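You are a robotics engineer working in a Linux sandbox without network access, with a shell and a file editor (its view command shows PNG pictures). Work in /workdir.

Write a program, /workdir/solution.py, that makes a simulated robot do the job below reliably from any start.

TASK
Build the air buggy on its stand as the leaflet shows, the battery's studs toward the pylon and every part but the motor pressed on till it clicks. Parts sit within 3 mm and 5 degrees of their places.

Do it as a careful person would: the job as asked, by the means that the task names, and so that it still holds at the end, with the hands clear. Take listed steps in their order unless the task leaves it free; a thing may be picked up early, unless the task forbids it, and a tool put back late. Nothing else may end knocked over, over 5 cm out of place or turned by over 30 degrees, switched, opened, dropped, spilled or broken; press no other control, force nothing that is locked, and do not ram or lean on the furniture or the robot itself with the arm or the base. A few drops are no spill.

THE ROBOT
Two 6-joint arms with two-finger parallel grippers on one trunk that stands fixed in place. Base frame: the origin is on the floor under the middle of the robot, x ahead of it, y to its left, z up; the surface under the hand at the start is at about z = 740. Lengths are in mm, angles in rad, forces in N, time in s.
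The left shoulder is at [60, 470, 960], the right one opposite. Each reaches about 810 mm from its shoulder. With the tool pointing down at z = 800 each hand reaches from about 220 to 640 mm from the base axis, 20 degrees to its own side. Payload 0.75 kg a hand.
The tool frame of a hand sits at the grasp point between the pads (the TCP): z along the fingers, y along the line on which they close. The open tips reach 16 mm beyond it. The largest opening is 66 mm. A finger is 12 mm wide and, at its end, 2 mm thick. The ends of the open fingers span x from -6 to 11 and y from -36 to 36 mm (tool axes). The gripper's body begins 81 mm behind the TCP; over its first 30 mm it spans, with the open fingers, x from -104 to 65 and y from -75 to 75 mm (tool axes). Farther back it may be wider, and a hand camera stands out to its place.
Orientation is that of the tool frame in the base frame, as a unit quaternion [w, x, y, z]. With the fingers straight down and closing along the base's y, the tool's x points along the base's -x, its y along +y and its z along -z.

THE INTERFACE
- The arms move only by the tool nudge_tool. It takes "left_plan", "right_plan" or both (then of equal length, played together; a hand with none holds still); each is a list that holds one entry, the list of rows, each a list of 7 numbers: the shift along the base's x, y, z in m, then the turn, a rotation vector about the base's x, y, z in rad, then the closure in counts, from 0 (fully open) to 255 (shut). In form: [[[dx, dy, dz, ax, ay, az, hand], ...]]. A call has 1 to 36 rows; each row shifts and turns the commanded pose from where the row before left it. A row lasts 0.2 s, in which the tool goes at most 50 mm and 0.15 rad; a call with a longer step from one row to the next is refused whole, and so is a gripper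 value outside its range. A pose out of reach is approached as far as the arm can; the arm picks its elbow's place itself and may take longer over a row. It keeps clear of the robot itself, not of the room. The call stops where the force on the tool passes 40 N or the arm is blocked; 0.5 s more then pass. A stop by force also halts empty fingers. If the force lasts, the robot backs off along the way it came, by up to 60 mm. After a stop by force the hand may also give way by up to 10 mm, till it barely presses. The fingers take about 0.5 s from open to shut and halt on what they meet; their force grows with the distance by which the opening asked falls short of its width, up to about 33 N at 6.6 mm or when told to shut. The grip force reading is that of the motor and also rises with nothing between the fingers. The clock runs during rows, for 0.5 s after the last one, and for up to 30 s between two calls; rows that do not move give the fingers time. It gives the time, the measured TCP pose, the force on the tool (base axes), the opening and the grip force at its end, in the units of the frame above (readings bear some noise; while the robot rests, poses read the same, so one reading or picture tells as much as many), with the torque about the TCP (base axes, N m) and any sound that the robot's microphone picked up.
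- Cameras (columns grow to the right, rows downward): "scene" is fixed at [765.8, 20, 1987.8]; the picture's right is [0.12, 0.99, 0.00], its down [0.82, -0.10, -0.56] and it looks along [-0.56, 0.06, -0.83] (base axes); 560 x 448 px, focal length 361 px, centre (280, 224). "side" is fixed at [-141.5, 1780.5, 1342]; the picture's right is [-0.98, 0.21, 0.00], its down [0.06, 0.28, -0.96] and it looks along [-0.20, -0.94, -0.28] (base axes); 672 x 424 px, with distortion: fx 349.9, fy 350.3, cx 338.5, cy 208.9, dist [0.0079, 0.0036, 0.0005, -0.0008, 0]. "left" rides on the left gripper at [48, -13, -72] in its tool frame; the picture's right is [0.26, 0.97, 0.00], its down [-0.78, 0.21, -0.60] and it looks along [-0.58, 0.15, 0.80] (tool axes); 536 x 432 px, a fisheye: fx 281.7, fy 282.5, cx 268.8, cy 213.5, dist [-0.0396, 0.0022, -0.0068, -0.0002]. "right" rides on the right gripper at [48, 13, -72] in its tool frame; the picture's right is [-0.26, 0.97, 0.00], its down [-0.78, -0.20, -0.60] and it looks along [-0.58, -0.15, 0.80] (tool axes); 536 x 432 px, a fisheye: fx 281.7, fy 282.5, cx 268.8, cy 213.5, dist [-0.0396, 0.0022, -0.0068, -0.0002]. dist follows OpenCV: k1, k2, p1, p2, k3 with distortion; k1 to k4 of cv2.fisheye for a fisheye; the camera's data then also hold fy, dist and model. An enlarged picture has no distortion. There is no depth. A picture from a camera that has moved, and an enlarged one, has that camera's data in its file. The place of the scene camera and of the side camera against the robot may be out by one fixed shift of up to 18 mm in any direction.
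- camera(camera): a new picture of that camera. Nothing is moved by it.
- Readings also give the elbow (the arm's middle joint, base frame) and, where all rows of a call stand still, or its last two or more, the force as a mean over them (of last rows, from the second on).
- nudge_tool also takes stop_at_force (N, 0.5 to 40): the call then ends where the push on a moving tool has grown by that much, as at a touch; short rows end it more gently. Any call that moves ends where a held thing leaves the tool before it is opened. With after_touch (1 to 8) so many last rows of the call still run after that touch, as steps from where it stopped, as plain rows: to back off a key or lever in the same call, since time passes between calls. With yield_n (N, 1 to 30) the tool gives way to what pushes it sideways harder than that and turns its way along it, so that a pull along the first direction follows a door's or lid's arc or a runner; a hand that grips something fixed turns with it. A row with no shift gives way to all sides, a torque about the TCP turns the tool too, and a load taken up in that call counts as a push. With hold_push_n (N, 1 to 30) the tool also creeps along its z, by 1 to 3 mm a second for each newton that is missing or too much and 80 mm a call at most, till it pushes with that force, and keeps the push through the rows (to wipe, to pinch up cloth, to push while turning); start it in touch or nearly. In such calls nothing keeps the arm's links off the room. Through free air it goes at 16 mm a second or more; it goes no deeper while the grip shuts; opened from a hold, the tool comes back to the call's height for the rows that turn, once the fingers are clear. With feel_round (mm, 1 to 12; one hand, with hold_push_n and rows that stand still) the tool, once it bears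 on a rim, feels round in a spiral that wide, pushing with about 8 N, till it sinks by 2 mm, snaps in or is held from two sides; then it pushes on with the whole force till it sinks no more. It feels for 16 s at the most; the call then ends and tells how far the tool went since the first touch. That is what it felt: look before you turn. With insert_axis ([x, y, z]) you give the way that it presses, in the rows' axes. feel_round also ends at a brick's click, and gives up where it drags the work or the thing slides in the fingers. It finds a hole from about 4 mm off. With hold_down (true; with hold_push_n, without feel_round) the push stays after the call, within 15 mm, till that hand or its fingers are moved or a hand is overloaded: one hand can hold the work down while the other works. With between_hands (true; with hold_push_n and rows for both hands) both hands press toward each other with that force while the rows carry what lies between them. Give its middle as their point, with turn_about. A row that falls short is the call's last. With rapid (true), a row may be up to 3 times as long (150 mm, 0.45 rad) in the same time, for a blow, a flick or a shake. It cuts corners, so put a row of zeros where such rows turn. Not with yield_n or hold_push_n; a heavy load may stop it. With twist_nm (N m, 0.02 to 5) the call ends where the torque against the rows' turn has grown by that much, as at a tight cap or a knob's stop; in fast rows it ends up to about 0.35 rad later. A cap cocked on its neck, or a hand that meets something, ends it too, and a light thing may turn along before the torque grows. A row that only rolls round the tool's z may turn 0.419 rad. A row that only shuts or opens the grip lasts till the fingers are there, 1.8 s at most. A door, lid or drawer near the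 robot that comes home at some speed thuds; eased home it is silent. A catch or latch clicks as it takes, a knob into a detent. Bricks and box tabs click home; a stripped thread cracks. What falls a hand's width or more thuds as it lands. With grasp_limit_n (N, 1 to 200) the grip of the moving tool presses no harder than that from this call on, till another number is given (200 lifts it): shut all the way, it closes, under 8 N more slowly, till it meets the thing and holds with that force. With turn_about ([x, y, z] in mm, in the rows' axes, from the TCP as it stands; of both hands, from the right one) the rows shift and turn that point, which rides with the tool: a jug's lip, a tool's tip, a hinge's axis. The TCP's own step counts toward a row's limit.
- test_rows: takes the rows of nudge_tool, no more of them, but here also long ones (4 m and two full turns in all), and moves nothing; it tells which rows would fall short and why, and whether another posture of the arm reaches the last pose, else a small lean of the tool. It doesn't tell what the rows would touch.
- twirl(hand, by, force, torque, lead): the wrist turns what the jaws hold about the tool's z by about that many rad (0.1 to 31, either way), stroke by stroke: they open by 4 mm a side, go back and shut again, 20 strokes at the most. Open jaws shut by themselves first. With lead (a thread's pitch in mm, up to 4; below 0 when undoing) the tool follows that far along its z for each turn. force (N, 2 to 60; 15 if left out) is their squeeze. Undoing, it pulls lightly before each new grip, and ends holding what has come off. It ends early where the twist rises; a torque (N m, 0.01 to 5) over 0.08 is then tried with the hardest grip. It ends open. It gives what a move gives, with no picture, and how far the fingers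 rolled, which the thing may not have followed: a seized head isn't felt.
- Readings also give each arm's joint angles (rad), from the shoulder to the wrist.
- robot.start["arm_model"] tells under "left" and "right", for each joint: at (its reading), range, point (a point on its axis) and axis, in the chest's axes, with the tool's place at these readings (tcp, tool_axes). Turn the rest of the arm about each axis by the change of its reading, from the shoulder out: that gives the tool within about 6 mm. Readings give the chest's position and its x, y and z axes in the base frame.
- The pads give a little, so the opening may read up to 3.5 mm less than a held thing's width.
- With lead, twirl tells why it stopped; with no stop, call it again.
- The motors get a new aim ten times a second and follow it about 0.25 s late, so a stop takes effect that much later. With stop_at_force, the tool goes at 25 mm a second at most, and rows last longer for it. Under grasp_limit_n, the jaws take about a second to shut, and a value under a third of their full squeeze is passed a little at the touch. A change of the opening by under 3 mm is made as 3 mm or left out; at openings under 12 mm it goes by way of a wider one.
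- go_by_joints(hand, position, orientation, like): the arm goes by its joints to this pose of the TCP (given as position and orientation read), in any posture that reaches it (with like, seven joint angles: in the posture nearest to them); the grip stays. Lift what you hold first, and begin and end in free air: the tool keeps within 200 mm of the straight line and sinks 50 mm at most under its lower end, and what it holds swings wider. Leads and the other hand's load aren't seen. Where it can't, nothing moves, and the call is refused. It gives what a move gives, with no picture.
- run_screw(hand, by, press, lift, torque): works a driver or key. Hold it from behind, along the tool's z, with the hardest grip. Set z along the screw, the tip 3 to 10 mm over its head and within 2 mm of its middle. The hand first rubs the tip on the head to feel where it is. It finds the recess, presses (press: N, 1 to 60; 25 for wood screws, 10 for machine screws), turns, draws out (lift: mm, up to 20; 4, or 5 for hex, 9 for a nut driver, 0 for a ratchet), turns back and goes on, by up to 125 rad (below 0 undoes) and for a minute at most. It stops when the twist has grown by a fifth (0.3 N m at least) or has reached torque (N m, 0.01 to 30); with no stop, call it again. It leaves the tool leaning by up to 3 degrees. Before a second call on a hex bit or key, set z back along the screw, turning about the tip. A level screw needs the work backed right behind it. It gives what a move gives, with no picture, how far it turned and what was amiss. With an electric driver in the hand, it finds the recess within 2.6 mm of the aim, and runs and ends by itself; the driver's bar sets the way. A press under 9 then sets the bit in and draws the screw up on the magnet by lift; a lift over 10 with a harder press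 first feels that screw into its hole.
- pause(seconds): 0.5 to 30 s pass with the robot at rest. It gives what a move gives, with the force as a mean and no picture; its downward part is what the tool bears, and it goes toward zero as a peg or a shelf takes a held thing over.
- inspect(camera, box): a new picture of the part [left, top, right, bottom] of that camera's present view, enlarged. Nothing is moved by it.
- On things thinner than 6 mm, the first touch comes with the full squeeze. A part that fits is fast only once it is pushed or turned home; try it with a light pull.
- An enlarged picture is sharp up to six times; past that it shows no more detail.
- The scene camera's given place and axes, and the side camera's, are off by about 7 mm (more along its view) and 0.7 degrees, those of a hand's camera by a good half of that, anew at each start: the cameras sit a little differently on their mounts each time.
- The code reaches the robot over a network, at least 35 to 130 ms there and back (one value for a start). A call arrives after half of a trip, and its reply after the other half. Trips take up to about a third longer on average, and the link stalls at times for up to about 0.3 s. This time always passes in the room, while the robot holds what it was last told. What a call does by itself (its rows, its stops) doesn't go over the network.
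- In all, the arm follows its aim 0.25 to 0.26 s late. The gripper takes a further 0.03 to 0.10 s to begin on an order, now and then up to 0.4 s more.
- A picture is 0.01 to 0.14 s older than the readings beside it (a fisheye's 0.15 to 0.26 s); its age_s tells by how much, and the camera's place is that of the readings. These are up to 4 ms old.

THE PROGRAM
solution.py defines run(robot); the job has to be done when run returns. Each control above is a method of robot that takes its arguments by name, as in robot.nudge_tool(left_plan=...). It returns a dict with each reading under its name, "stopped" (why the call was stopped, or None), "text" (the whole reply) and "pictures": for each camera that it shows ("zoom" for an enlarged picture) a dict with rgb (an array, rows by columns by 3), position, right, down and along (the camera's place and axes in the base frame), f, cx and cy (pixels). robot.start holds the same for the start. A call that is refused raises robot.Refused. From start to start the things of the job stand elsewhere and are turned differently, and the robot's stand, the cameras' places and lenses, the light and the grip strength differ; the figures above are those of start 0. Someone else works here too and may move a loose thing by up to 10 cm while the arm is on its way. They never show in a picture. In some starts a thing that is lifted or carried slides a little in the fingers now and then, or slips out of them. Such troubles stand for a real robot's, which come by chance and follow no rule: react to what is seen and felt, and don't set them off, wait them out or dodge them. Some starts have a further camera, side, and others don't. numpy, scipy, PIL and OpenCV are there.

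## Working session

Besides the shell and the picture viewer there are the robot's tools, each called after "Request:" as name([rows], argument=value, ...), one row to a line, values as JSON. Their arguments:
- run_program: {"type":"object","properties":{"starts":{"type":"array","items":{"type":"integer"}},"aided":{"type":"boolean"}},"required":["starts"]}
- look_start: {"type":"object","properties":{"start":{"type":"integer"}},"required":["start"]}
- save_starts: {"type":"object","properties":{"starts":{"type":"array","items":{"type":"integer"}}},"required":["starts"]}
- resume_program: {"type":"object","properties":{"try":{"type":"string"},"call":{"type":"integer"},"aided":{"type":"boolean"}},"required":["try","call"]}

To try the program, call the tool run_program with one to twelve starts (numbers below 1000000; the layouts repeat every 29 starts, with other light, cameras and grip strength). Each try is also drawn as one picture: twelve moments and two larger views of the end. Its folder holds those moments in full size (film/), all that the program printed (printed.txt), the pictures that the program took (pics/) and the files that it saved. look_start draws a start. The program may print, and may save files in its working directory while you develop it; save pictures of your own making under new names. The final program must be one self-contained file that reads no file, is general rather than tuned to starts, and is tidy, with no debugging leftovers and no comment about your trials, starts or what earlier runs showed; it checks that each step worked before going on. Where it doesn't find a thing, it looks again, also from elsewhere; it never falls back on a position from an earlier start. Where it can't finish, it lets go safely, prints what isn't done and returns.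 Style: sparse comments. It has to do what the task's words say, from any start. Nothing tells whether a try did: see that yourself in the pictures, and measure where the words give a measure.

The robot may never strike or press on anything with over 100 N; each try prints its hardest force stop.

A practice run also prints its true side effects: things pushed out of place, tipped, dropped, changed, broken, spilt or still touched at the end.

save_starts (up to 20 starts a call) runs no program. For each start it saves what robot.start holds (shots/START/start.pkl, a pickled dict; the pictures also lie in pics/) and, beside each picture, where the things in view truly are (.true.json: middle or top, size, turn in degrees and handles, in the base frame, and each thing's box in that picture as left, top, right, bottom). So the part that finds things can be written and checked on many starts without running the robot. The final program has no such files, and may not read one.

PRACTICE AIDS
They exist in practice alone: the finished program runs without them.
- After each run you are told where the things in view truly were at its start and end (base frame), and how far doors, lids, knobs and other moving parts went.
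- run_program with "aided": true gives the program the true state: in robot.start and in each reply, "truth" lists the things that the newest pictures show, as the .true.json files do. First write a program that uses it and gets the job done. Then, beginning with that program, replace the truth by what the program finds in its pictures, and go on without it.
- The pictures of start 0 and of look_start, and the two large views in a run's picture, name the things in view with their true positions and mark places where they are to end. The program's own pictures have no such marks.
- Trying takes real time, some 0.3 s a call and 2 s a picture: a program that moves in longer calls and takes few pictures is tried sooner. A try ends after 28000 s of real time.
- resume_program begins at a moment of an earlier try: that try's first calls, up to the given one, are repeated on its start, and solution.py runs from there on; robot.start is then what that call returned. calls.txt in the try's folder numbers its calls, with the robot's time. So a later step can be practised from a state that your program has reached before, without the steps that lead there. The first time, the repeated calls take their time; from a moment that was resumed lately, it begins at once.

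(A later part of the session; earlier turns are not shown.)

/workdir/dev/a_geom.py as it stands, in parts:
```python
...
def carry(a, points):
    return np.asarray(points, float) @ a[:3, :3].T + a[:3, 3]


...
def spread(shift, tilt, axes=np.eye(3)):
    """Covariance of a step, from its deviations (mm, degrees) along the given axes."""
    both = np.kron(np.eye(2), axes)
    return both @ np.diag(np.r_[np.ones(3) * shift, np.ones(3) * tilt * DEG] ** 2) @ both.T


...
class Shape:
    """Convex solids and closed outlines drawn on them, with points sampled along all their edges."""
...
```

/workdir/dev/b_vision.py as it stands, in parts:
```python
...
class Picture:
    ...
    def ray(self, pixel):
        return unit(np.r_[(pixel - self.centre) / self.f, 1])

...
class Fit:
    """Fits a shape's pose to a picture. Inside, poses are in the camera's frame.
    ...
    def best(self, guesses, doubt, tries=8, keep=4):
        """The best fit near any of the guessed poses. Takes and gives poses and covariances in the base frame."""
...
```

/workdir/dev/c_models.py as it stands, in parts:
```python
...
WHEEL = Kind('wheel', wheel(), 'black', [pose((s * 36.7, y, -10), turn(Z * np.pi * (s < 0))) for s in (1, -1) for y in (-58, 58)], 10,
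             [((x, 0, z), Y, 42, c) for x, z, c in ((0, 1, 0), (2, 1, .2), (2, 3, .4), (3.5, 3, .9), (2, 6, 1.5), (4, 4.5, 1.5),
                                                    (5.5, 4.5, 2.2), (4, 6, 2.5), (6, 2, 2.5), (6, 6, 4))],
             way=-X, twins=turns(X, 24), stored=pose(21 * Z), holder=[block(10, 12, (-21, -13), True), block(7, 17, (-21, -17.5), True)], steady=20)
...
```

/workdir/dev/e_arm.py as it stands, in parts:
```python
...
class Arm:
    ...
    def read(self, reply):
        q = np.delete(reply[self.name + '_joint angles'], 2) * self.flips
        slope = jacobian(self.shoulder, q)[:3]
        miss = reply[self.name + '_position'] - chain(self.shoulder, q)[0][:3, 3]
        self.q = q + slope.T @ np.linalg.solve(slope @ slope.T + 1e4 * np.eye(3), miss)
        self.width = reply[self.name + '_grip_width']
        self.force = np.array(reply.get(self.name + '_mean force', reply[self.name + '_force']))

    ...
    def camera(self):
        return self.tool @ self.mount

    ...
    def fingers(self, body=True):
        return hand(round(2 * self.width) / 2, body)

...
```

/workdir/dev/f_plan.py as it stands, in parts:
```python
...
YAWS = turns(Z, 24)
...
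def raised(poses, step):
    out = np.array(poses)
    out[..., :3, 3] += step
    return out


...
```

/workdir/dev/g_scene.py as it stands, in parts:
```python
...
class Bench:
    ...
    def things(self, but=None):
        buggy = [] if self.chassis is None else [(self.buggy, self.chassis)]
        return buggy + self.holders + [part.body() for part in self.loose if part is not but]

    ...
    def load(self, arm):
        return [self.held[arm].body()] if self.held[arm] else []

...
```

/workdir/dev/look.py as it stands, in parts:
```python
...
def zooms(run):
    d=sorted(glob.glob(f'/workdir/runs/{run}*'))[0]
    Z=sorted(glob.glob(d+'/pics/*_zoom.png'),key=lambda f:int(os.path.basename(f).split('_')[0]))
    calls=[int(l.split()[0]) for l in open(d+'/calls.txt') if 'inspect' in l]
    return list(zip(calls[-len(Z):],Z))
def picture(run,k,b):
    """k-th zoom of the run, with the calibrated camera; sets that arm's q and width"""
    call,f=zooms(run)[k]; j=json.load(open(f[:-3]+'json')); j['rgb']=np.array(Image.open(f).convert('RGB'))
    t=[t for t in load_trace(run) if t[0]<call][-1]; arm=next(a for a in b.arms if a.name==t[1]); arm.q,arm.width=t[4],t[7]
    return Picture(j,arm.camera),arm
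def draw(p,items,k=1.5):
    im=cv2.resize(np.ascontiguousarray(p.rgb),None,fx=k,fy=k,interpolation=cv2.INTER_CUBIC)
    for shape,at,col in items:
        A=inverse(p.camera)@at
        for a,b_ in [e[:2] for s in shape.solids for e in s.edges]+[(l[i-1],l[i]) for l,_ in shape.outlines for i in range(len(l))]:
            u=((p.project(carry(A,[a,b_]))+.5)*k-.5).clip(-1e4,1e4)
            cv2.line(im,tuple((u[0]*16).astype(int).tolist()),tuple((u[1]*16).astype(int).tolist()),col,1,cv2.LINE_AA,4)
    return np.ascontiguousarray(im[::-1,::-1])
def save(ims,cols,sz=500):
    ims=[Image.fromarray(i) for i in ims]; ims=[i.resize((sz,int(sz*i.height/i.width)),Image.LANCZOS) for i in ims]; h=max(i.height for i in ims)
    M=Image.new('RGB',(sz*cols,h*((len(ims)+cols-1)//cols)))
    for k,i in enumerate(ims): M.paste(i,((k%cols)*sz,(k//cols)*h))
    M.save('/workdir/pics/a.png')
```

```bash
cd /workdir/dev; cat h_job.py z_debug.py build.py
```

```text
# ---------------------------------------------------------------- handling the parts

def alike(a, b, shift, tilt):
    step = gap(a, b)
    return size(step[:3]) < shift and size(step[3:]) < tilt * DEG


class Builder(Bench):

    def seats(self, kind):
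        taken = [part.at[:3, 3] for part in self.mounted if part.kind is kind]
        return [seat for seat in kind.seats if all(size(seat[:3, 3] - t) > 10 for t in taken)]

    def free_spots(self, spots, radius):
        room = Shape([lathe([(radius, 0), (radius, 30)], sides=12, plain=True)])
        return [s for s in carry(self.stand, spots) if clearance([(room, pose(s))], self.things(), 15) >= 15]

    def stops(self, kind, lying):
        """Poses on the mat, within both arms' reach, in which a part may be set down."""
        spots = self.free_spots(corners((-115, -90), range(-150, 200, 25), [MAT]), kind.shape.radius)
        spots.sort(key=lambda s: max(size(s - arm.base) for arm in self.arms))
        return [raised(yaw @ rest, spot) for spot in spots[:5:2] for rest in lying for yaw in YAWS[::2]]

    def steadying(self, arm, kind, seat):
        """How the arm can hold the work: by the board, in line with a wheel's push, or else by the cab."""
        if kind is WHEEL:
            line = (inverse(self.stand) @ seat)[1, 3]
            spots = self.free_spots(corners((-125, -95, 100), line + np.arange(-90, 91, 30), [MAT]), 5)
            costs = ((carry(inverse(self.stand), spots)[:, 1] - line) / 45) ** 2
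        else:
            spots, costs = [carry(self.chassis, BEACON.seats[0][:3, 3])], [0]
        return Bearing(arm, spots, costs, self.floor, self.obstacles())

    def plan(self, kind):
        holder = next((arm for arm in self.arms if self.held[arm]), None)
        parts = [self.held[holder]] if holder else [part for part in self.loose if part.kind is kind]
        held = holder and (holder, inverse(parts[0].at), holder.width + 1)
        helpers = {}

        def hindrance(arm, tool, width, start, seat):
            way = 0 if seat is None else seat[:3, :3] @ kind.way
            least = (0.8 if seat is None else 0.1) - 0.8 * bool(holder)
            cost = crowding(tool, width + (7 if seat is None else 2.5), self.obstacles(parts[start]), least, way)
            if seat is not None and kind.steady and np.isfinite(cost):
                cost += (max(0, abs(np.cross(tool[:3, 3] - arm.base, way)[2]) - 460) / 22) ** 2
                key = arm, round(seat[1, 3])
                if key not in helpers:
                    helpers[key] = self.steadying(arm.partner, kind, seat)
                cost += helpers[key].beside(balls(arm, tool, width + 8))[0]
            return cost

        starts = [holder.tool @ p.at if holder else p.at for p in parts]
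        seats = [self.chassis @ seat for seat in self.seats(kind)]
        upright = [rest for rest in rests(kind) if (kind.twins[:, :3, :3] @ rest[2, :3] @ kind.stored[2, :3]).max() > 0.95]
        best = np.inf, None
        for lying, enough in (([], 11), (upright, 40), (rests(kind)[:3], np.inf)):
            best = min(best, first_move(self.arms, kind, starts, self.stops(kind, lying), seats, self.floor, hindrance, held), key=lambda o: o[0])
            if best[0] < enough:
                note('plan', kind.name, float(best[0]))  #dev
                return parts[best[1][0]], *best[1][1:]
        raise Trouble(f'no grip takes the {kind.name} to its place')

    # ------------------------------------------------------------ looking

    def refit(self, picture, kind, at, doubt, screens):
        """The part's pose as the picture shows it near the given one, or None."""
        if not picture:
            return None
        guesses = at @ turns(Y, 36)[np.arange(-6, 6)] if kind is PROPELLER else at
        score, found, covariance = Fit(picture, kind.shape, screens).best(guesses, doubt, 4 if kind is PROPELLER else 24, 7)
        note('part', kind.name, score, gap(at, found) / [1, 1, 1, DEG, DEG, DEG])  #dev
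        return None if score < 0.48 else hole_first(picture, found, screens) if kind is WHEEL else found

    def see_loose(self, arm, part):
        """Brings the part's pose up to date, and tells whether it lay about as thought."""
        before = part.at
        part.at = self.refit(arm.photograph(part.points(), 10), part.kind, before, spread((3.5, 3.5, 1.5), (1.5, 1.5, 4)),
                             self.things(part) + self.hands())
        if part.at is None:
            self.loose.remove(part)
            self.last_seen = before[:3, 3]
            raise Trouble(f'the {part.kind.name} is not where it was')
        note('height', part.at[2, 3] - self.floor - part.kind.stored[2, 3])  #dev
        return alike(before, part.at, 6, 8)

    def see_held(self, arm):
        """Brings the held part's pose up to date, and tells whether it lay about as thought."""
        part = self.held[arm]
        picture, before = arm.photograph(carry(arm.tool, part.points()), 9), part.at
        pivot = lever(arm.tool @ pose(PAD), carry(arm.tool, before[:3, 3]))
        doubt = pivot @ spread((2, 0.5, 2), (1.5, 6, 1.5)) @ pivot.T
        screens = [(a.fingers(False), a.tool) for a in self.arms] + [(self.buggy, self.chassis)]
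        at = self.refit(picture, part.kind, arm.tool @ before, doubt, screens) if arm.width > 3 else None
        if at is None:
            raise Trouble(f'the {part.kind.name} is not in the fingers as it should be')
        part.at = inverse(arm.tool) @ at
        return alike(before, part.at, 2.5, 4)

    def see_buggy(self, arm, near):
        points = carry(self.chassis, self.buggy.at)
        picture = arm.photograph(points[size(points - near) < 85], 3)
        if picture:
            score, at, _ = Fit(picture, self.buggy, self.hands()).best(self.chassis, spread((2, 2, 0.7), (0.7, 0.5, 1.5)), 12)
            note('buggy', score, gap(self.stand, at) / [1, 1, 1, DEG, DEG, DEG])  #dev
            if score > 0.42:
                self.chassis = at
                return
        raise Trouble('the buggy is not where it was')

    # ------------------------------------------------------------ taking and setting down

    def pick(self, part, arm, tool, width):
        grip = inverse(part.at) @ tool
        self.park(arm.partner)
        arm.grip(width + 24)
        self.travel(arm, raised(tool, 40 * retreat(tool)))
        if not self.see_loose(arm, part):
            return
        arm.grip(width + 8)
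        tool = part.at @ grip
        arm.slide(raised(tool, 14 * retreat(tool)))
        arm.settle(raised(tool, 14 * retreat(tool)), across=1.2, along=3, way=retreat(tool))
        arm.slide(raised(tool, 1.5 * retreat(tool)), 3)
        arm.settle(tool, across=0.7, along=0.8, tries=7)
        arm.grip(0)
        note('shut', arm.width, width, arm.miss(tool, PAD) / [1, 1, 1, DEG, DEG, DEG])  #dev
        if abs(arm.width + 1.3 - width) > 2.7:
            arm.grip(width + 8)
            raise Trouble(f'the fingers missed the {part.kind.name}')
        self.loose.remove(part)
        part.at, self.held[arm] = inverse(arm.tool) @ part.at, part
        start = arm.tool
        arm.slide(raised(start, 14 * Z), 3)
        arm.slide(raised(start, 26 * Z))
        self.see_held(arm)

    def let_go(self, arm, way=0):
        self.held[arm] = None
        arm.grip(arm.width + 6.5)
        self.withdraw(arm, way)

    def withdraw(self, arm, way=0):
        clear = raised(arm.tool, 12 * retreat(arm.tool, way))
        arm.slide(clear, 4)
        arm.slide(raised(clear, 28 * retreat(clear)))

    def set_down(self, arm, place):
        part = self.held[arm]
        self.travel(arm, raised(place @ inverse(part.at), 14 * Z))
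        if not self.see_held(arm):
            return
        goal = place @ inverse(part.at)
        arm.slide(raised(goal, 2.5 * Z), 3)
        arm.settle(raised(goal, -0.8 * Z), across=2, along=0.5, tries=4)
        note('down', arm.miss(goal, PAD) / [1, 1, 1, DEG, DEG, DEG], arm.force)  #dev
        part.at = raised(place, (arm.tool @ part.at - place)[:3, 3] * [1, 1, 0])
        self.loose.append(part)
        self.let_go(arm)

    # ------------------------------------------------------------ pressing on

    def steady(self, arm, tool, force):
        """Bears down with the shut fingertips on what lies under them at the tool pose."""
        if tool is None:
            raise Trouble(f'the {arm.name} hand has no room to hold the work')
        arm.grip(0)
        self.travel(arm, raised(tool, 6 * Z + 25 * retreat(tool)))
        arm.slide(raised(tool, 6 * Z), 5)
        arm.settle(raised(tool, 3 * Z), TIP, across=1, along=1.5)
        arm.settle(raised(tool, -1 * Z), TIP, across=2, along=1, tries=2)
        for share in (0.3, 1):
            arm.bear(-share * force * Z, TIP, tool)
        note('steady', arm.name, np.arccos(-tool[2, 2]) / DEG, arm.miss(tool, TIP) / [1, 1, 1, DEG, DEG, DEG], arm.force)  #dev

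    def lift_off(self, arm):
        arm.bear(0 * Z, TIP, arm.tool)
        self.withdraw(arm)

    def aim(self, arm, seat, short=0):
        """The tool pose that has the held part so many mm short of the seat."""
        part = self.held[arm]
        return self.chassis @ seat @ pose(-short * part.kind.way) @ inverse(part.at)

    def push_home(self, arm, seat):
        """Creeps into the lead-in and then presses harder and harder. Tells whether the part went home."""
        part, kind, clicks = self.held[arm], self.held[arm].kind, arm.clicks
        way, goal, depths = (self.chassis @ seat)[:3, :3] @ kind.way, self.aim(arm, seat), kind.shape.points @ kind.way
        nose, tail = carry(part.at, np.outer((depths.max(), depths.min()), kind.way))
        # Beyond the stand's ends, a push from above leans toward its middle, so that the buggy doesn't tip.
        lean = 0 if kind.steady or abs(seat[1, 3]) < 45 else -0.22 * np.sign(seat[1, 3]) * self.chassis[:3, 1]

        def short():
            return arm.miss(goal, nose)[:3] @ way

        def state():  #dev
            miss = arm.miss(goal, nose)  #dev
            return miss[:3] @ way, miss[:3] - (miss[:3] @ way) * way, miss[3:] / DEG, arm.force  #dev

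        stalls = 0
        try:
            for _ in range(40):
                before, aside = short(), size(np.cross(arm.miss(goal, nose)[:3], way))
                if stalls == 4 or before < (1 if kind is MOTOR else kind.travel - 3):
                    break
                waiting = aside > 0.6 and kind.travel < before < kind.travel + 2
                arm.correct(raised(goal, -way * (before - (0.2 if waiting else 1.5))), nose, way, 1)
                note('in', *state())  #dev
                stalls = stalls + 1 if before - short() < 0.3 and not waiting else 0
            if short() > kind.travel + 1.5:
                return False
            for force in (2, 3) if kind is MOTOR else (4, 7, 10, 13, 16, 18, 20, 22, 25, 28):
                arm.bear(force * (way + lean), tail, goal)
                note('bear', force, *state())  #dev
                if arm.clicks > clicks or short() < -9 or short() > 3.5 and force > 15:
                    break
        except Stopped:
            pass
        arm.bear(0 * way, nose, goal)
        note('seated', arm.clicks - clicks, *state())  #dev
        return short() < 1.5 if kind is MOTOR else arm.clicks > clicks

    def mount(self, arm, place):
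        part, kind, helper = self.held[arm], self.held[arm].kind, arm.partner
        seat, way = inverse(self.chassis) @ place, place[:3, :3] @ kind.way
        self.park(helper)
        self.travel(arm, raised(self.aim(arm, seat, kind.travel + (18 if kind in (CAB, CLAMP) else 9)), 6 * Z * (kind.way[2] == 0)))
        self.see_buggy(arm, place[:3, 3])
        if not self.see_held(arm):
            return
        arm.slide(self.aim(arm, seat, kind.travel + 4.5), 3)
        if kind.steady:
            self.steady(helper, self.steadying(helper, kind, place).beside(balls(arm, self.aim(arm, seat), arm.width + 8))[1], kind.steady)
        self.see_buggy(arm, place[:3, 3])
        home = self.see_held(arm) and self.push_home(arm, seat)
        if home:
            self.see_buggy(arm, place[:3, 3])  #dev
            self.see_held(arm)  #dev
            note('home', gap(seat, inverse(self.chassis) @ arm.tool @ part.at) / [1, 1, 1, DEG, DEG, DEG])  #dev
            part.at = seat
            self.mounted.append(part)
            self.buggy = joined([(CHASSIS.shape, pose())] + [p.body() for p in self.mounted])
            self.let_go(arm, way)
        else:
            arm.slide(raised(arm.tool, way * (arm.miss(self.aim(arm, seat, kind.travel + 9), PAD)[:3] @ way)), 2)
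        if kind.steady:
            self.lift_off(helper)
        if not home:
            raise Trouble(f'the {kind.name} did not go home')

    # ------------------------------------------------------------ the job

    def recover(self):
        """Brings both hands clear after a mishap, and finds out what they still hold."""
        for arm in self.arms:
            arm.bear(0 * Z, TIP, arm.tool)
            if self.held[arm] and arm.width < 3:
                self.held[arm], self.last_seen = None, arm.tool[:3, 3]
            if clearance([(shape, arm.tool @ at) for shape, at in [(arm.fingers(), pose()), *self.load(arm)]], self.obstacles(), 12) < 12:
                self.withdraw(arm)

    def step(self, kind):
        if not any(part.kind is kind for part in [*self.loose, *filter(None, self.held.values())]):
            self.search(kind)
        part, arm, tool, width, place, seated = self.plan(kind)
        if not self.held[arm]:
            self.pick(part, arm, tool, width)
        elif seated:
            self.mount(arm, place)
        else:
            self.set_down(arm, place)

    def search(self, kind):
        targets = carry(self.stand, corners((-130, 0, 110), range(-260, 261, 130), [MAT]))
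        self.survey([self.last_seen, *sorted(targets, key=lambda t: size(t - self.last_seen))], True)
        if not any(part.kind is kind for part in self.loose):
            raise Trouble(f'the {kind.name} is not to be seen')

    def fit(self, kind):
        count, mishaps = len(self.mounted), 0
        for _ in range(30):
            try:
                self.step(kind)
            except Trouble as trouble:
                note('TROUBLE', trouble)  #dev
                mishaps += 1
                self.recover()
                if mishaps > 2:
                    raise
            if len(self.mounted) > count:
                return
        raise Trouble(f'the {kind.name} does not get to its place')

    def prepare(self):
        for arm in self.arms:
            arm.jump(arm.home)
        self.calibrate()
        for a in self.arms: note(a.name, a.offsets * 1e3, a.base, a.mount[:3, 3], a.sag * 1e3)  #dev
        note(self.chassis[:3, 3], turn_of(self.chassis[:3, :3]) / DEG)  #dev
        self.last_seen = carry(self.stand, MAT * Z)
        self.survey(carry(self.stand, [(x, y, MAT) for y in (210, -200) for x in (-60, 60)] + [(0, -130, MAT), (0, 130, MAT)]), False)
        note('missing', [k.name for k in self.missing()])  #dev


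def run(robot):
    builder = Builder(robot)
    try:
        if builder.stand is None:
            builder.prepare()
        for kind in LEAFLET[len(builder.mounted):]:
            checkpoint(builder, kind.name)  #dev
            builder.fit(kind)
        note('DONE')  #dev
    except Trouble as trouble:
        note('GAVE UP', trouble)  #dev
        print('Not done:', trouble)
    for arm in builder.arms:
        builder.park(arm)


import sys as _sys, time as _time, pickle as _pickle
_T0 = _time.time(); _LOG = open('log.txt', 'w'); _N = [0, 0]; _TR = open('trace.pkl', 'wb')
np.set_printoptions(precision=2, suppress=True, linewidth=200)
def note(*a):
    print(f'[{_C[0]} p{_N[0]} {_time.time() - _T0:.0f}s]', *[f'{x:.2f}' if isinstance(x, float) else x for x in a], file=_LOG, flush=True)
def trace(arm, reply):
    _N[1] += 1
    if hasattr(arm, 'aim'): _pickle.dump((_C[0], arm.name, _sys._getframe(3).f_code.co_name, arm.aim, arm.q, arm.sag.copy(), arm.force, arm.width), _TR); _TR.flush()
    t = reply['text']
    if reply['stopped'] or any(w in t for w in ('sound', 'click', 'thud', 'short', 'slid', 'slip', 'hear')):
        note('TEXT', ' | '.join(l for l in t.split('\n') if not l.startswith(('left_', 'right_', 'chest', 'time_s', 'truth', 'left joints', 'right joints')))[:400])
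def shown(fit, at, score):
    im = cv2.resize(np.ascontiguousarray(fit.picture.rgb), None, fx=1.25, fy=1.25, interpolation=cv2.INTER_CUBIC)
    _, px, n, l = fit.trace(at, fit.samples(at))
    for p in px: cv2.circle(im, tuple(int(v) for v in ((p + .5) * 1.25 - .5) * 16), 10, (255, 0, 255), -1, cv2.LINE_AA, 4)
    im = np.ascontiguousarray(im[::-1, ::-1, ::-1]); cv2.putText(im, f'p{_N[0]} c{_C[0]} {score:.2f}', (4, 16), 0, .55, (0, 0, 255), 2)
    cv2.imwrite(f'f{_N[0]:03d}.jpg', im, [1, 85]); _N[0] += 1

_C = [0]
class Counted:
    def __init__(self, robot): self._r = robot
    def __getattr__(self, name):
        v = getattr(self._r, name)
        if name in ('start', 'Refused'): return v
        def call(**k):
            _C[0] += 1
            return v(**k)
        return call
_KINDS = {k.name: k for k in LEAFLET}
def _pack(v):
    if isinstance(v, Part): return ('P', {k: _pack(x) for k, x in v.__dict__.items()})
    if isinstance(v, Kind): return ('K', v.name)
    if isinstance(v, Shape): return ('H', next(k.name for k in LEAFLET if k.holder is v))
    if isinstance(v, list): return ('L', [_pack(x) for x in v])
    if isinstance(v, tuple): return ('T', [_pack(x) for x in v])
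    return ('V', v)
def _unpack(v):
    t, x = v
    if t == 'P':
        p = Part(None, None); p.__dict__.update({k: _unpack(y) for k, y in x.items()}); return p
    return _KINDS[x] if t == 'K' else _KINDS[x].holder if t == 'H' else [_unpack(y) for y in x] if t == 'L' else tuple(_unpack(y) for y in x) if t == 'T' else x
def checkpoint(b, name=''):
    state = dict(calls=_C[0], arms=[{k: (dict(v, rgb=np.zeros(v['rgb'].shape[:2] + (0,))) if k == 'lens' else v) for k, v in a.__dict__.items() if k not in ('robot', 'partner')} for a in b.arms],
                 held=[_pack(b.held[a]) for a in b.arms], rest={k: _pack(v) for k, v in b.__dict__.items() if k not in ('arms', 'held', 'buggy', 'robot')})
    _pickle.dump(state, open(f'ck{_C[0]}.pkl', 'wb')); note('CHECKPOINT', _C[0], name)
def restore(robot, cls):
    import base64
    state = _pickle.loads(base64.b64decode(_STATE))
    b = cls.__new__(cls); b.arms = [Arm.__new__(Arm) for _ in range(2)]
    for a, d in zip(b.arms, state['arms']): a.lost = False; a.__dict__.update(d); a.robot = robot; a.partner = b.arms[a is b.arms[0]]
    b.held = {a: _unpack(h) for a, h in zip(b.arms, state['held'])}
    b.__dict__.update({k: _unpack(v) for k, v in state['rest'].items()})
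    b.__dict__.setdefault('last_seen', b.stand[:3, 3])
    b.buggy = joined([(CHASSIS.shape, pose())] + [p.body() for p in b.mounted]); _C[0] = state['calls']
    return b
_STATE = None
_run, _Builder = run, Builder
def run(robot):
    global Builder
    if _STATE: Builder = lambda r: restore(r, _Builder)
    _run(Counted(robot))
import glob,sys,os,re,base64
# build.py [final] [extra.py ...] [RUN:CALL to resume from a checkpoint]
os.chdir(os.path.dirname(os.path.abspath(__file__)))
s=''.join(open(f).read() for f in sorted(glob.glob('[a-y]_*.py')))
if 'final' in sys.argv: s=''.join(l for l in s.splitlines(True) if not l.rstrip().endswith('#dev'))
else:
    s+=open('z_debug.py').read()
    for f in sys.argv[1:]:
        if ':' in f:
            r,c=f.split(':'); s+='\n_STATE = %r\n'%base64.b64encode(open(glob.glob(f'../runs/{r}*/ck{c}.pkl')[0],'rb').read())
        else: s+='\n'+open(f).read()
compile(s,'solution.py','exec'); open('../solution.py','w').write(s); print(len(s.splitlines()),'lines')
```

```bash
cd /workdir; cat ed lg; cat dev/look.py dev/dry.py dev/lib.py; cat /tmp/t6.py; ls runs | tail -20; cat odd.py
```

```text
#!/bin/bash
# ed <<'E' python code using sub/between E
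cd /workdir/dev; (echo 'from sub import *'; cat) | python - && python build.py "$@"
#!/bin/bash
# lg RUN[_startN] hide-regex [width]
cat $(ls -d /workdir/runs/$1 2>/dev/null || ls -d /workdir/runs/$1* | head -1)/log.txt | sed 's/np.float64//g; s/array//g; s/  */ /g; s/\[ /[/g; s/ \]/]/g' | grep -Ev "${2:-xxxx}" | cut -c1-${3:-160}
exec(open('/workdir/dev/offline.py').read().split("if __name__")[0])
import json
from PIL import Image
def shown(*a): pass
def load_trace(run):
    f=open(sorted(glob.glob(f'/workdir/runs/{run}*'))[0]+'/trace.pkl','rb'); out=[]
    while True:
        try: out.append(pickle.load(f))
        except EOFError: return out
def zooms(run):
    d=sorted(glob.glob(f'/workdir/runs/{run}*'))[0]
    Z=sorted(glob.glob(d+'/pics/*_zoom.png'),key=lambda f:int(os.path.basename(f).split('_')[0]))
    calls=[int(l.split()[0]) for l in open(d+'/calls.txt') if 'inspect' in l]
    return list(zip(calls[-len(Z):],Z))
def picture(run,k,b):
    """k-th zoom of the run, with the calibrated camera; sets that arm's q and width"""
    call,f=zooms(run)[k]; j=json.load(open(f[:-3]+'json')); j['rgb']=np.array(Image.open(f).convert('RGB'))
    t=[t for t in load_trace(run) if t[0]<call][-1]; arm=next(a for a in b.arms if a.name==t[1]); arm.q,arm.width=t[4],t[7]
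    return Picture(j,arm.camera),arm
def draw(p,items,k=1.5):
    im=cv2.resize(np.ascontiguousarray(p.rgb),None,fx=k,fy=k,interpolation=cv2.INTER_CUBIC)
    for shape,at,col in items:
        A=inverse(p.camera)@at
        for a,b_ in [e[:2] for s in shape.solids for e in s.edges]+[(l[i-1],l[i]) for l,_ in shape.outlines for i in range(len(l))]:
            u=((p.project(carry(A,[a,b_]))+.5)*k-.5).clip(-1e4,1e4)
            cv2.line(im,tuple((u[0]*16).astype(int).tolist()),tuple((u[1]*16).astype(int).tolist()),col,1,cv2.LINE_AA,4)
    return np.ascontiguousarray(im[::-1,::-1])
def save(ims,cols,sz=500):
    ims=[Image.fromarray(i) for i in ims]; ims=[i.resize((sz,int(sz*i.height/i.width)),Image.LANCZOS) for i in ims]; h=max(i.height for i in ims)
    M=Image.new('RGB',(sz*cols,h*((len(ims)+cols-1)//cols)))
    for k,i in enumerate(ims): M.paste(i,((k%cols)*sz,(k//cols)*h))
    M.save('/workdir/pics/a.png')
# dry run of planner+routes with a perfect robot and noisy stubs: python dry.py "[(dx,dy,seed),..]" [first part index] [drop chance]
import os; os.environ["OMP_NUM_THREADS"]=os.environ["OPENBLAS_NUM_THREADS"]="1"
exec(open('/workdir/dev/offline.py').read().split("if __name__")[0])
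import traceback
rng=np.random.default_rng(0); LOG=[]
def note(*a): LOG.append(a)
def noise(s,t): return shifted(pose(),np.r_[rng.normal(size=3)*s,rng.normal(size=3)*t*DEG])
def _follow(self,path):
    self.q=path[-1].copy(); self.aim=self.q+self.sag
def _settle(self,goal,*a,**k): self.q=self.joints(goal@noise(.4,.2)); assert not np.isnan(self.q).any(); return True
def _grip(self,width):
    B=self.bench; self.closure=0; self.width=min(width,OPEN)
    if width==0 and B.taking: self.width=B.taking-1.3; B.taking=0
Arm.follow=_follow; Arm.settle=_settle; Arm.grip=_grip; Arm.send=lambda s,a:None; Arm.bear=lambda *a,**k:None
Arm.jump=lambda s,t:_follow(s,[s.joints(t)])
class Dry(Builder):
    taking=0; chance=0
    def pick(self,part,arm,tool,width,*a):
        self.taking=width
        try: Builder.pick(self,part,arm,tool,width,*a)
        finally: self.taking=0
    def see_loose(self,arm,part): part.at=part.at@noise(.1,.1); return True
    def see_held(self,arm,*a):
        p=self.held[arm]
        if rng.random()<self.chance:
            self.held[arm]=None; arm.width=0; here=carry(arm.tool@p.at,p.kind.shape.middle); R=rests(p.kind)
            for k in range(300):
                p.at=raised(spin(Z*rng.uniform(0,7))@R[rng.integers(len(R))],np.r_[here[:2]+rng.normal(size=2)*(20+k/4),self.floor])
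                if clearance([p.body()],self.things(),1)>0: break
            self.loose.append(p); note('DROP',p.kind.name,(inverse(self.stand)@p.at)[:2,3].round(),p.at[2,:3].round(1)); raise Trouble('dropped')
        if not getattr(p,'noised',None) is p.at: p.at=p.noised=p.at@noise(.45,.4)
        return True
    def see_buggy(self,*a): self.chassis=self.stand@noise(.3,0)@spin(Z*rng.normal()*.8*DEG)
    def push_home(self,arm,seat): arm.q=arm.joints(self.aim(arm,seat)); return True
    def check_seat(self,*a): return True
    def search(self,*a): pass
    def hub_known(self,*a): pass
def make(dx,dy,seed,first=0):
    global rng
    rng=np.random.default_rng(seed); b=load('030_start4:169',dx,dy-50); b.__class__=Dry
    for a in b.arms: a.bench=b; a.jump(a.home); a.offsets=rng.normal(size=6)*[.015,.005,.008,.04,.025,.04]; a.jump(a.home); a.width=OPEN
    for p in b.loose:
        if p.kind is WHEEL and rng.random()<.5: p.at=p.at@spin(Z*np.pi)
    for kind in LEAFLET[:first]:
        p=next(p for p in b.loose if p.kind is kind); b.loose.remove(p); p.at=b.seats(kind)[0]; b.mounted.append(p)
    b.buggy=joined([(CHASSIS.shape, pose())] + [p.body() for p in b.mounted]); return b
def brief():
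    out=[]
    for a in LOG:
        if a[0]=='do': out.append(a[1])
        elif a[0] in('TROUBLE','DROP'): out.append('<'+' '.join(map(str,a))+'>')
    LOG.clear(); return ' '.join(out)
if __name__=='__main__':
  first,last=eval(sys.argv[2]) if len(sys.argv)>2 else (0,13)
  for dx,dy,seed in eval(sys.argv[1]):
    b=make(dx,dy,seed,first); b.chance=float(sys.argv[3]) if len(sys.argv)>3 else 0; t=time.time(); out=[]
    for kind in LEAFLET[first:last]:
        try: b.fit(kind); out.append(kind.name[:3]+':'+brief())
        except Exception as e:
            out.append(kind.name[:3]+':'+brief()+f' FAIL {e!r}')
            if not isinstance(e,Trouble): traceback.print_exc()
            checkpoint(b); os.replace(f'ck{_C[0]}.pkl',f'/tmp/fail_{dx}_{dy}_{seed}.pkl'); break
    print((dx,dy,seed),f'{time.time()-t:.0f}s',' | '.join(out),flush=True)
import os; os.environ["OMP_NUM_THREADS"]=os.environ["OPENBLAS_NUM_THREADS"]="1"
import glob,pickle,os
_d=os.path.dirname(os.path.abspath(__file__))
for _f in sorted(glob.glob(_d+'/[a-y]_*.py')): exec(compile(open(_f).read(),_f,'exec'))
from PIL import Image,ImageDraw
def campose(p): return pose(p['position'],np.array([p['right'],p['down'],p['along']]).T)
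def overlay(pic,items,scale=1,rot=180,text='',crop=None):
    im=cv2.resize(np.ascontiguousarray(pic.rgb),None,fx=scale,fy=scale,interpolation=cv2.INTER_CUBIC)
    allp=[]
    for fit,at,col in items:
        pts,px,n,l=fit.trace(pic,at,fit.samples(at)); allp.append(px)
        for p,nn,ll in zip(px,n,l):
            t=np.array([-nn[1],nn[0]])*min(ll,6)*0.3
            a=((p+0.5-t)*scale-0.5)*16; b=((p+0.5+t)*scale-0.5)*16
            cv2.line(im,tuple(int(v) for v in a),tuple(int(v) for v in b),col,1,cv2.LINE_AA,4)
    im=Image.fromarray(im)
    if crop:
        px=np.vstack(allp)*scale; c=(px.min(0)+px.max(0))/2; w=(px.max(0)-px.min(0)).max()/2+12*scale
        im=im.crop((int(c[0]-w),int(c[1]-w),int(c[0]+w),int(c[1]+w))).resize((crop,crop),Image.LANCZOS)
    im=im.rotate(rot); ImageDraw.Draw(im).text((3,3),text,fill=(255,0,255)); return im
def sheet(ims,cols,out='/workdir/pics/a.png'):
    w=max(i.width for i in ims);h=max(i.height for i in ims)
    M=Image.new('RGB',(w*cols,h*((len(ims)+cols-1)//cols)))
    for k,i in enumerate(ims): M.paste(i,((k%cols)*w,(k//cols)*h))
    M.save(out)
np.set_printoptions(precision=2,suppress=True,linewidth=170)
import os; os.environ["OMP_NUM_THREADS"]=os.environ["OPENBLAS_NUM_THREADS"]="1"
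exec(open('/workdir/dev/look.py').read())
def note(*a): pass
b=load('031_start17:229'); run='031_start17'; ZZ=[c for c,_ in zooms(run)]
b.loose=[]; b.holders=[]
for c in (130,132,134,152,227,171,173,140):
    p,arm=picture(run,ZZ.index(c),b); eye=p.camera[:3,3]; ray=p.camera[:3,:3]@p.ray(p.limit/2); spot=eye+ray*(b.floor+15-eye[2])/ray[2]
    kind=WHEEL; out=[]
    for least in (0,5,6):
      for tries,keep in ((1,6),(3,10)):
        t=time.time()
        guesses = [raised(yaw @ kind.stored, np.r_[0, 0, b.floor]) for yaw in YAWS]
        middles = np.array([carry(g, kind.shape.middle) for g in guesses])
        guesses = raised(guesses, eye + (spot - eye) * (middles[:, 2:] - eye[2]) / (spot[2] - eye[2]) - middles)
        s,at,_=Fit(p,kind.shape,b.things()+[(arm.fingers(False),arm.tool)],[kind.holder],least*kind.shape.radius).best(guesses, spread((6, 6, 1.5), (1.5, 1.5, 6)), tries, keep)
        out.append(f'{s:.2f}({time.time()-t:.1f})')
    print(c,*out,(at[:3,3]-guesses[0][:3,3]).round(1))
025_start0
026_start0
027_start0
028_start0
029_start0
030_start0
030_start4
030_start8
031_start1
031_start10
031_start13
031_start14
031_start17
031_start2
031_start20
031_start3
031_start5
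031_start6
031_start7
031_start8
import sys,glob,re,numpy as np
for r in sys.argv[1:]:
  for f in sorted(glob.glob(f'/workdir/runs/{r}*/log.txt')):
    out=[]
    for l in open(f):
        l=re.sub(r' +',' ',l.strip()); m=re.match(r'\[(\d+) p(\d+) \d+s\] (.*)',l)
        if not m: continue
        t=m[3]; V=[np.array(v.split(),float) for v in re.findall(r'\[([-\d. e+]+)\]',t)]
        bad=('TROUBLE' in t or 'GAVE' in t or 'lost' in t or (t.startswith('TEXT') and t!='TEXT heard: snap') or (t.startswith('missing') and '[]' not in t)
             or t.startswith(('part','held','loose')) and (np.linalg.norm(V[0][:3])>2.6 or np.linalg.norm(V[0][3:])>4 or float(t.split()[2])<.55)
             or t.startswith('buggy') and (np.linalg.norm(V[0][:3])>2.5 or np.linalg.norm(V[0][3:])>2.5 or float(t.split()[1])<.5)
             or t.startswith('home') and (np.linalg.norm(V[0][:3])>1.8 or np.linalg.norm(V[0][3:])>3))
        if bad: out.append(f'{m[1]}/p{m[2]} '+t.replace('[ ','[')[:110])
    print('==',f.split('/')[-2],len(out)); 
    for o in out[:int(__import__('os').environ.get('N',12))]: print('  ',o)
```

View /workdir/start0/pics/000_scene.png

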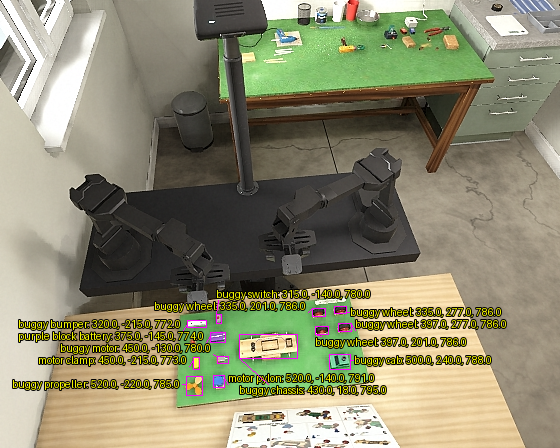

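```bash
cd /workdir; cat > /tmp/t7.py <<'E'
import os; os.environ["OMP_NUM_THREADS"]=os.environ["OPENBLAS_NUM_THREADS"]="1"
exec(open('/workdir/dev/look.py').read())
def note(*a): pass
b=load('031_start17:229'); run='031_start17'; ZZ=[c for c,_ in zooms(run)]
print([ (p.kind.name,p.at[:3,3].round()) for p in b.loose if p.kind is WHEEL], b.stand[:3,3])
b.loose=[]; b.holders=[]
ims=[]
for c in (130,152,227):
    p,arm=picture(run,ZZ.index(c),b); eye=p.camera[:3,3]; ray=p.camera[:3,:3]@p.ray(p.limit/2); spot=eye+ray*(b.floor+15-eye[2])/ray[2]
    kind=WHEEL
    guesses = [raised(yaw @ kind.stored, np.r_[0, 0, b.floor]) for yaw in YAWS]
    middles = np.array([carry(g, kind.shape.middle) for g in guesses])
    guesses = raised(guesses, eye + (spot - eye) * (middles[:, 2:] - eye[2]) / (spot[2] - eye[2]) - middles)
    s,at,_=Fit(p,kind.shape,b.things()+[(arm.fingers(False),arm.tool)],[kind.holder]).best(guesses, spread((6, 6, 1.5), (1.5, 1.5, 6)), 1, 6)
    print(c,s,at[:3,3],at[:3,0],ray)
    ims.append(draw(p,[(Shape([],kind.shape.outlines) if 0 else kind.shape,at,(0,255,255))]))
    ims.append(np.ascontiguousarray(p.rgb[::-1,::-1]))
save([ims[k] for k in (0,2,4,1,3,5)],3,420)
E
python /tmp/t7.py
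```

```text
[('wheel', array([388.,  52., 785.])), ('wheel', array([388., 128., 785.])), ('wheel', array([450., 128., 784.]))] [ 484.72 -124.26  795.26]
130 0.8157953459681034 [388.17  51.88 784.76] [ 1.   -0.   -0.01] [ 0.27 -0.41 -0.87]
152 0.3928431438648451 [455.77  51.53 784.68] [ 1.    0.06 -0.01] [ 0.06 -0.43 -0.9 ]
227 0.337969607616758 [456.35  51.85 784.1 ] [-1.    0.02  0.02] [ 0.31  0.46 -0.83]
```

View /workdir/pics/a.png

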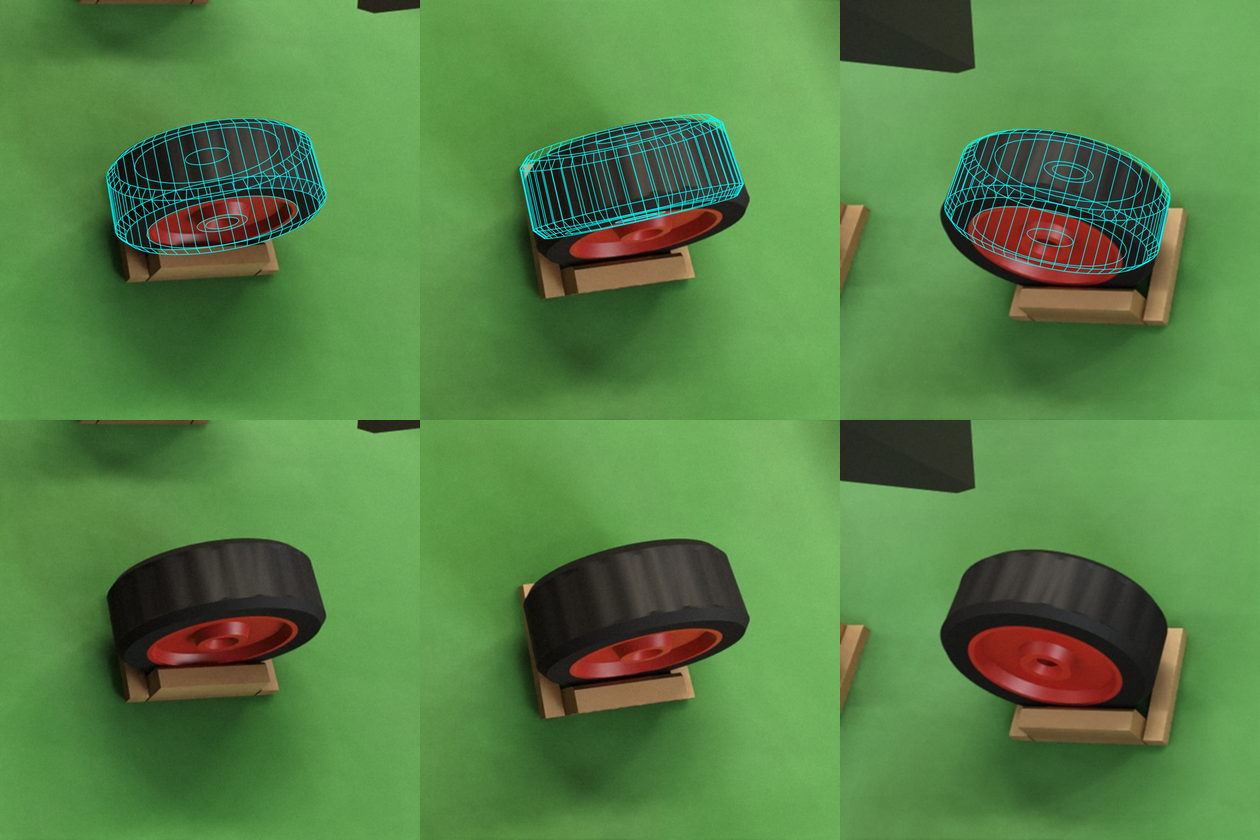

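```bash
cd /workdir
cat > /tmp/h.py <<'E'
import glob,re,numpy as np
R=[]
for f in glob.glob('/workdir/runs/03[01]*/log.txt'):
    for l in open(f):
        if '] hub' in l:
            t=l.split('hub')[1].split(); R.append((float(t[1]),float(t[2]),float(t[3]),abs(float(t[4])),t[5]=='True'))
R=np.array(R); R=R[R[:,4]==0]
for a,b in ((0,.2),(.2,.27),(.27,.33),(.33,.4),(.4,.5),(.5,.6),(.6,1)):
    r=R[(R[:,3]>=a)&(R[:,3]<b)]
    print(a,b,len(r),np.histogram(r[:,2],[0,.4,.5,.6,.7,.75,.8,.85,.9,.93,.96,1.01])[0])
E
python /tmp/h.py; cat dev/offline.py; ls shots | head -40 | tr '\n' ' '; cat shots/0/pics/*scene*.true.json | head -c 900
```

```text
0 0.2 105 [ 2  0  5 12 13  9 12 20  4  9 19]
0.2 0.27 119 [ 1  4 14  8  3 12 33 15  0  0 29]
0.27 0.33 67 [ 2  3  4  4  2  0  5 11  0  2 34]
0.33 0.4 58 [ 1 11  2  6  1  2  0  4  0  2 29]
0.4 0.5 45 [12  3  1  0  0  0  0  0  2  8 19]
0.5 0.6 22 [4 2 0 0 0 0 0 0 1 9 6]
0.6 1 38 [11  3  1  0  0  0  2  3  6  7  5]
# offline planning test: python offline.py dx dy
import sys,os,glob,base64,time,pickle
os.chdir('/tmp')
src=''.join(open(f).read() for f in sorted(glob.glob('/workdir/dev/[a-y]_*.py')))+open('/workdir/dev/z_debug.py').read()
exec(compile(src,'sol','exec'))
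def note(*a): print('   ',*a)
def load(ck,dx=0,dy=0):
    global _STATE
    _STATE=base64.b64encode(open(sorted(glob.glob(f"""/workdir/runs/{ck.split(":")[0]}*/ck{ck.split(":")[1]}.pkl"""))[0],'rb').read())
    b=restore(None,Builder); d=np.array([dx,dy,0.])
    b.chassis=raised(b.chassis,d); b.stand=raised(b.stand,d); b.holders=[(s,raised(a,d)) for s,a in b.holders]
    for p in b.loose: p.at=raised(p.at,d)
    return b
if __name__=='__main__':
  for dx,dy in eval(sys.argv[1]):
    b=load('014:133',dx,dy); print('layout',dx,dy)
    for kind in LEAFLET:
        t=time.time(); out=[]
        note=lambda *a: out.append(a)
        try: part,arm,tool,width,place,seated=b.plan(kind)
        except Trouble as e: print(kind.name,e); part=next(p for p in b.loose if p.kind is kind); seated=False
        ch=[o for o in out if o[0]=='chain']
        print(' ',kind.name,round(out[-1][2],1) if out and out[-1][0]=='plan' else None,[(m[0],int(m[1]),float(m[2]),m[3].astype(int).tolist()) for m in ch[-1][1]] if ch else None,ch and ch[-1][2],f'{time.time()-t:.1f}s')
        last=ch[-1][1][-1][3] if ch else b.chassis[:3,3]
        seat=min(b.seats(kind),key=lambda s:size((b.chassis@s)[:3,3]-last))
        b.loose.remove(part); part.at=seat; b.mounted.append(part); b.buggy=joined([(CHASSIS.shape, pose())] + [p.body() for p in b.mounted])
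0 1 10 11 12 13 14 15 16 17 18 19 2 20 21 22 23 24 25 26 27 28 29 3 30 31 4 5 6 7 8 9 {"time_s": 0.0, "things": [{"name": "buggy motor", "centre": [450.0, -130.0, 780.0], "size": [20.0, 15.0, 34.0], "yaw": 0.0, "tilt": 90, "foot_top_z": [773.0, 788.0], "box": [217, 356, 228, 363]}, {"name": "buggy wheel", "centre": [335.0, 277.0, 786.0], "size": [42.0, 42.0, 13.0], "yaw": -90.0, "tilt": 90, "foot_top_z": [763.0, 809.0], "box": [334, 306, 346, 313]}, {"name": "buggy wheel", "centre": [335.0, 201.0, 786.0], "size": [42.0, 42.0, 13.0], "yaw": -90.0, "tilt": 90, "foot_top_z": [763.0, 809.0], "box": [312, 308, 325, 316]}, {"name": "buggy wheel", "centre": [397.0, 277.0, 786.0], "size": [42.0, 42.0, 13.0], "yaw": -90.0, "tilt": 90, "foot_top_z": [763.0, 809.0], "box": [338, 323, 351, 331]}, {"name": "buggy wheel", "centre": [397.0, 201.0, 786.0], "size": [42.0, 42.0, 13.0], "yaw": -90.0, "tilt": 90, "foot_top_z": [763.0, 809.0], "box": [315, 326, 328, 334]}, {"name": "motor pyl
```

```bash
cd /workdir; cat > /tmp/h.py <<'E'
import glob,json,collections
for s in range(32):
    j=json.load(open(glob.glob(f'shots/{s}/pics/*scene*.true.json')[0]))
    odd=[(t['name'],t['centre'],t.get('yaw'),t.get('tilt')) for t in j['things'] if 'wheel' in t['name'] and (abs(t.get('tilt',0)-90)>1 or abs(abs(t['yaw'])-90)>1)]
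    if odd: print(s,odd)
j=json.load(open(glob.glob(f'shots/17/pics/*scene*.true.json')[0]))
for t in j['things']: print(t['name'],t['centre'],t['size'],t.get('yaw'),t.get('tilt'))
E
python /tmp/h.py; ls runs/031_start17 | grep -v '^f[0-9]' | tr '\n' ' '; ./lg 031_start17 'hub|chain|\] in |bear' | head -30
```

```text
buggy motor [500.0, -280.0, 780.0] [20.0, 15.0, 34.0] 0.0 90
buggy wheel [385.0, 127.0, 786.0] [42.0, 42.0, 13.0] -90.0 90
buggy wheel [385.0, 51.0, 786.0] [42.0, 42.0, 13.0] -90.0 90
buggy wheel [447.0, 127.0, 786.0] [42.0, 42.0, 13.0] -90.0 90
buggy wheel [447.0, 51.0, 786.0] [42.0, 42.0, 13.0] -90.0 90
motor pylon [570.0, -290.0, 791.0] [31.0, 26.0, 53.0] -90.0 0
motor clamp [500.0, -365.0, 773.0] [16.0, 31.0, 17.0] -90.0 0
buggy propeller [570.0, -370.0, 785.0] [48.0, 53.0, 16.0] -90.0 0
purple block battery [425.0, -295.0, 774.0] [48.0, 26.0, 17.0] -90.0 0
buggy cab [550.0, 90.0, 788.0] [59.0, 37.0, 47.0] -90.0 0
roof beacon [435.0, -375.0, 783.0] [14.0, 14.0, 32.0] -90.0 0
buggy switch [365.0, -290.0, 780.0] [16.0, 26.0, 27.0] -90.0 0
buggy bumper [370.0, -365.0, 772.0] [14.0, 60.0, 14.0] 0.0 0
buggy chassis [480.0, -131.0, 795.0] [183.0, 56.0, 28.0] -90.0 0
air buggy board [475.0, -125.0, 768.0] [600.0, 290.0, 56.0] -90.0 0
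calls.txt ck229.pkl ck373.pkl ck495.pkl ck598.pkl film film.png log.txt pics printed.txt solution.py trace.pkl [122 p23 132s] left [12.18 -1.97 10.05 -27.68 -26.62 -26.1] [60.01 470.42 960.23] [52.7 -12.7 -79.15] [1.06 -12.56 -6.85 -4.2 -4.79 3.75]
[122 p23 132s] right [-6.78 -0.65 4.03 21.67 -30.59 -18.85] [59.99 -470.42 959.77] [50.47 13.42 -76.07] [1.53 -16.77 -7.87 -1.97 1.58 4.47]
[122 p23 132s] [484.72 -124.26 795.26] [-0.04 0.19 0.16]
[130 p24 140s] found wheel 0.82 [388.17 51.88 784.76] [-0.06 0.54 -0.1]
[132 p25 141s] found wheel 0.76 [388.18 127.62 784.67] [-0.92 0.03 -179.99]
[134 p26 144s] found wheel 0.76 [450.06 127.86 784.44] [-0.74 -0.04 -179.98]
[142 p30 155s] found cab 0.83 [553.73 90.32 762.93] [-0.08 0.05 0.04]
[177 p47 202s] found battery 0.79 [430.8 -294.25 762.8] [0.16 -1.07 0.13]
[179 p50 206s] found switch 0.92 [369.66 -289.57 775.78] [-0.01 -0.03 0.04]
[181 p52 207s] found beacon 0.79 [439.84 -374.12 774.48] [-1.1 0.35 149.56]
[183 p53 210s] found motor 0.78 [505.24 -283.86 778.23] [-0.2 1.2 0.12]
[185 p54 213s] found bumper 0.90 [374.99 -364.3 763.3] [0.13 0.63 90.04]
[189 p56 218s] found clamp 0.81 [504.64 -363.79 764.03] [-0.28 -0.45 0.26]
[191 p57 221s] found propeller 0.85 [574.37 -363.48 776.04] [52.23 91.01 90.69]
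[221 p68 244s] found pylon 0.75 [575.92 -289.51 762.67] [0.05 -0.35 -179.92]
[229 p70 249s] missing ['wheel']
[229 p70 249s] CHECKPOINT 229 wheel
[229 p70 255s] plan wheel 1.99
[232 p71 258s] part wheel 0.82 [1.35 0.01 -0.24 0.33 -0.27 0.29]
[232 p71 258s] height 0.26
[239 p71 260s] shut 40.60 42 [0.17 -0.61 0.31 -0.13 0.12 -0.31]
[243 p72 264s] part wheel 0.83 [-0.09 -0.04 0.78 0.09 -0.4 0.36]
[243 p72 277s] plan wheel 7.89
[247 p73 285s] part wheel 0.81 [-0.05 -0.01 0. 0.04 -0.01 0.01]
[247 p73 286s] plan wheel 1.41
[251 p74 293s] buggy 0.81 [0.15 0.15 0.1 -0.03 -0.09 -0.03]
[253 p75 295s] part wheel 0.79 [0.01 -0. 0.07 -0.06 -0.01 -0.01]
[253 p75 327s] plan wheel 7.88
[257 p76 335s] part wheel 0.81 [-0.01 -0. -0.02 0.05 -0.02 -0.]
[263 p76 341s] down [-0.55 -1.06 -0.5 -0.17 0.07 -0.3] [0.9 2.7 10.5]Traceback (most recent call last):
  File "/tmp/h.py", line 7, in <module>
    for t in j['things']: print(t['name'],t['centre'],t['size'],t.get('yaw'),t.get('tilt'))
                                                      ~^^^^^^^^
KeyError: 'size'
```

```bash
cd /workdir; cat > /tmp/t8.py <<'E'
exec(open('/workdir/dev/look.py').read())
run='031_start17'; ZZ=zooms(run)
print([c for c,_ in ZZ][:32])
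ims=[np.array(Image.open(f).convert('RGB'))[::-1,::-1] for c,f in ZZ if c in [c for c,_ in ZZ][:1]+[c for c,_ in ZZ if 122<c<130]+[c for c,_ in ZZ if 142<c<152]]
save(ims[:3],3,420)
E
python /tmp/t8.py; sed -n 120,131p runs/031_start17/calls.txt | cut -c1-150
```

```text
[6, 8, 14, 19, 23, 29, 35, 41, 44, 51, 54, 61, 67, 73, 78, 84, 88, 94, 99, 102, 108, 111, 117, 122, 128, 130, 132, 134, 136, 138, 140, 142]
120 343.3 s nudge_tool
121 344.1 s nudge_tool
122 344.1 s inspect
123 352.6 s nudge_tool
124 355.4 s nudge_tool
125 361.8 s nudge_tool
126 362.6 s nudge_tool
127 363.4 s nudge_tool
128 363.4 s inspect
129 364.3 s nudge_tool
130 364.4 s inspect
131 365.5 s nudge_tool
```

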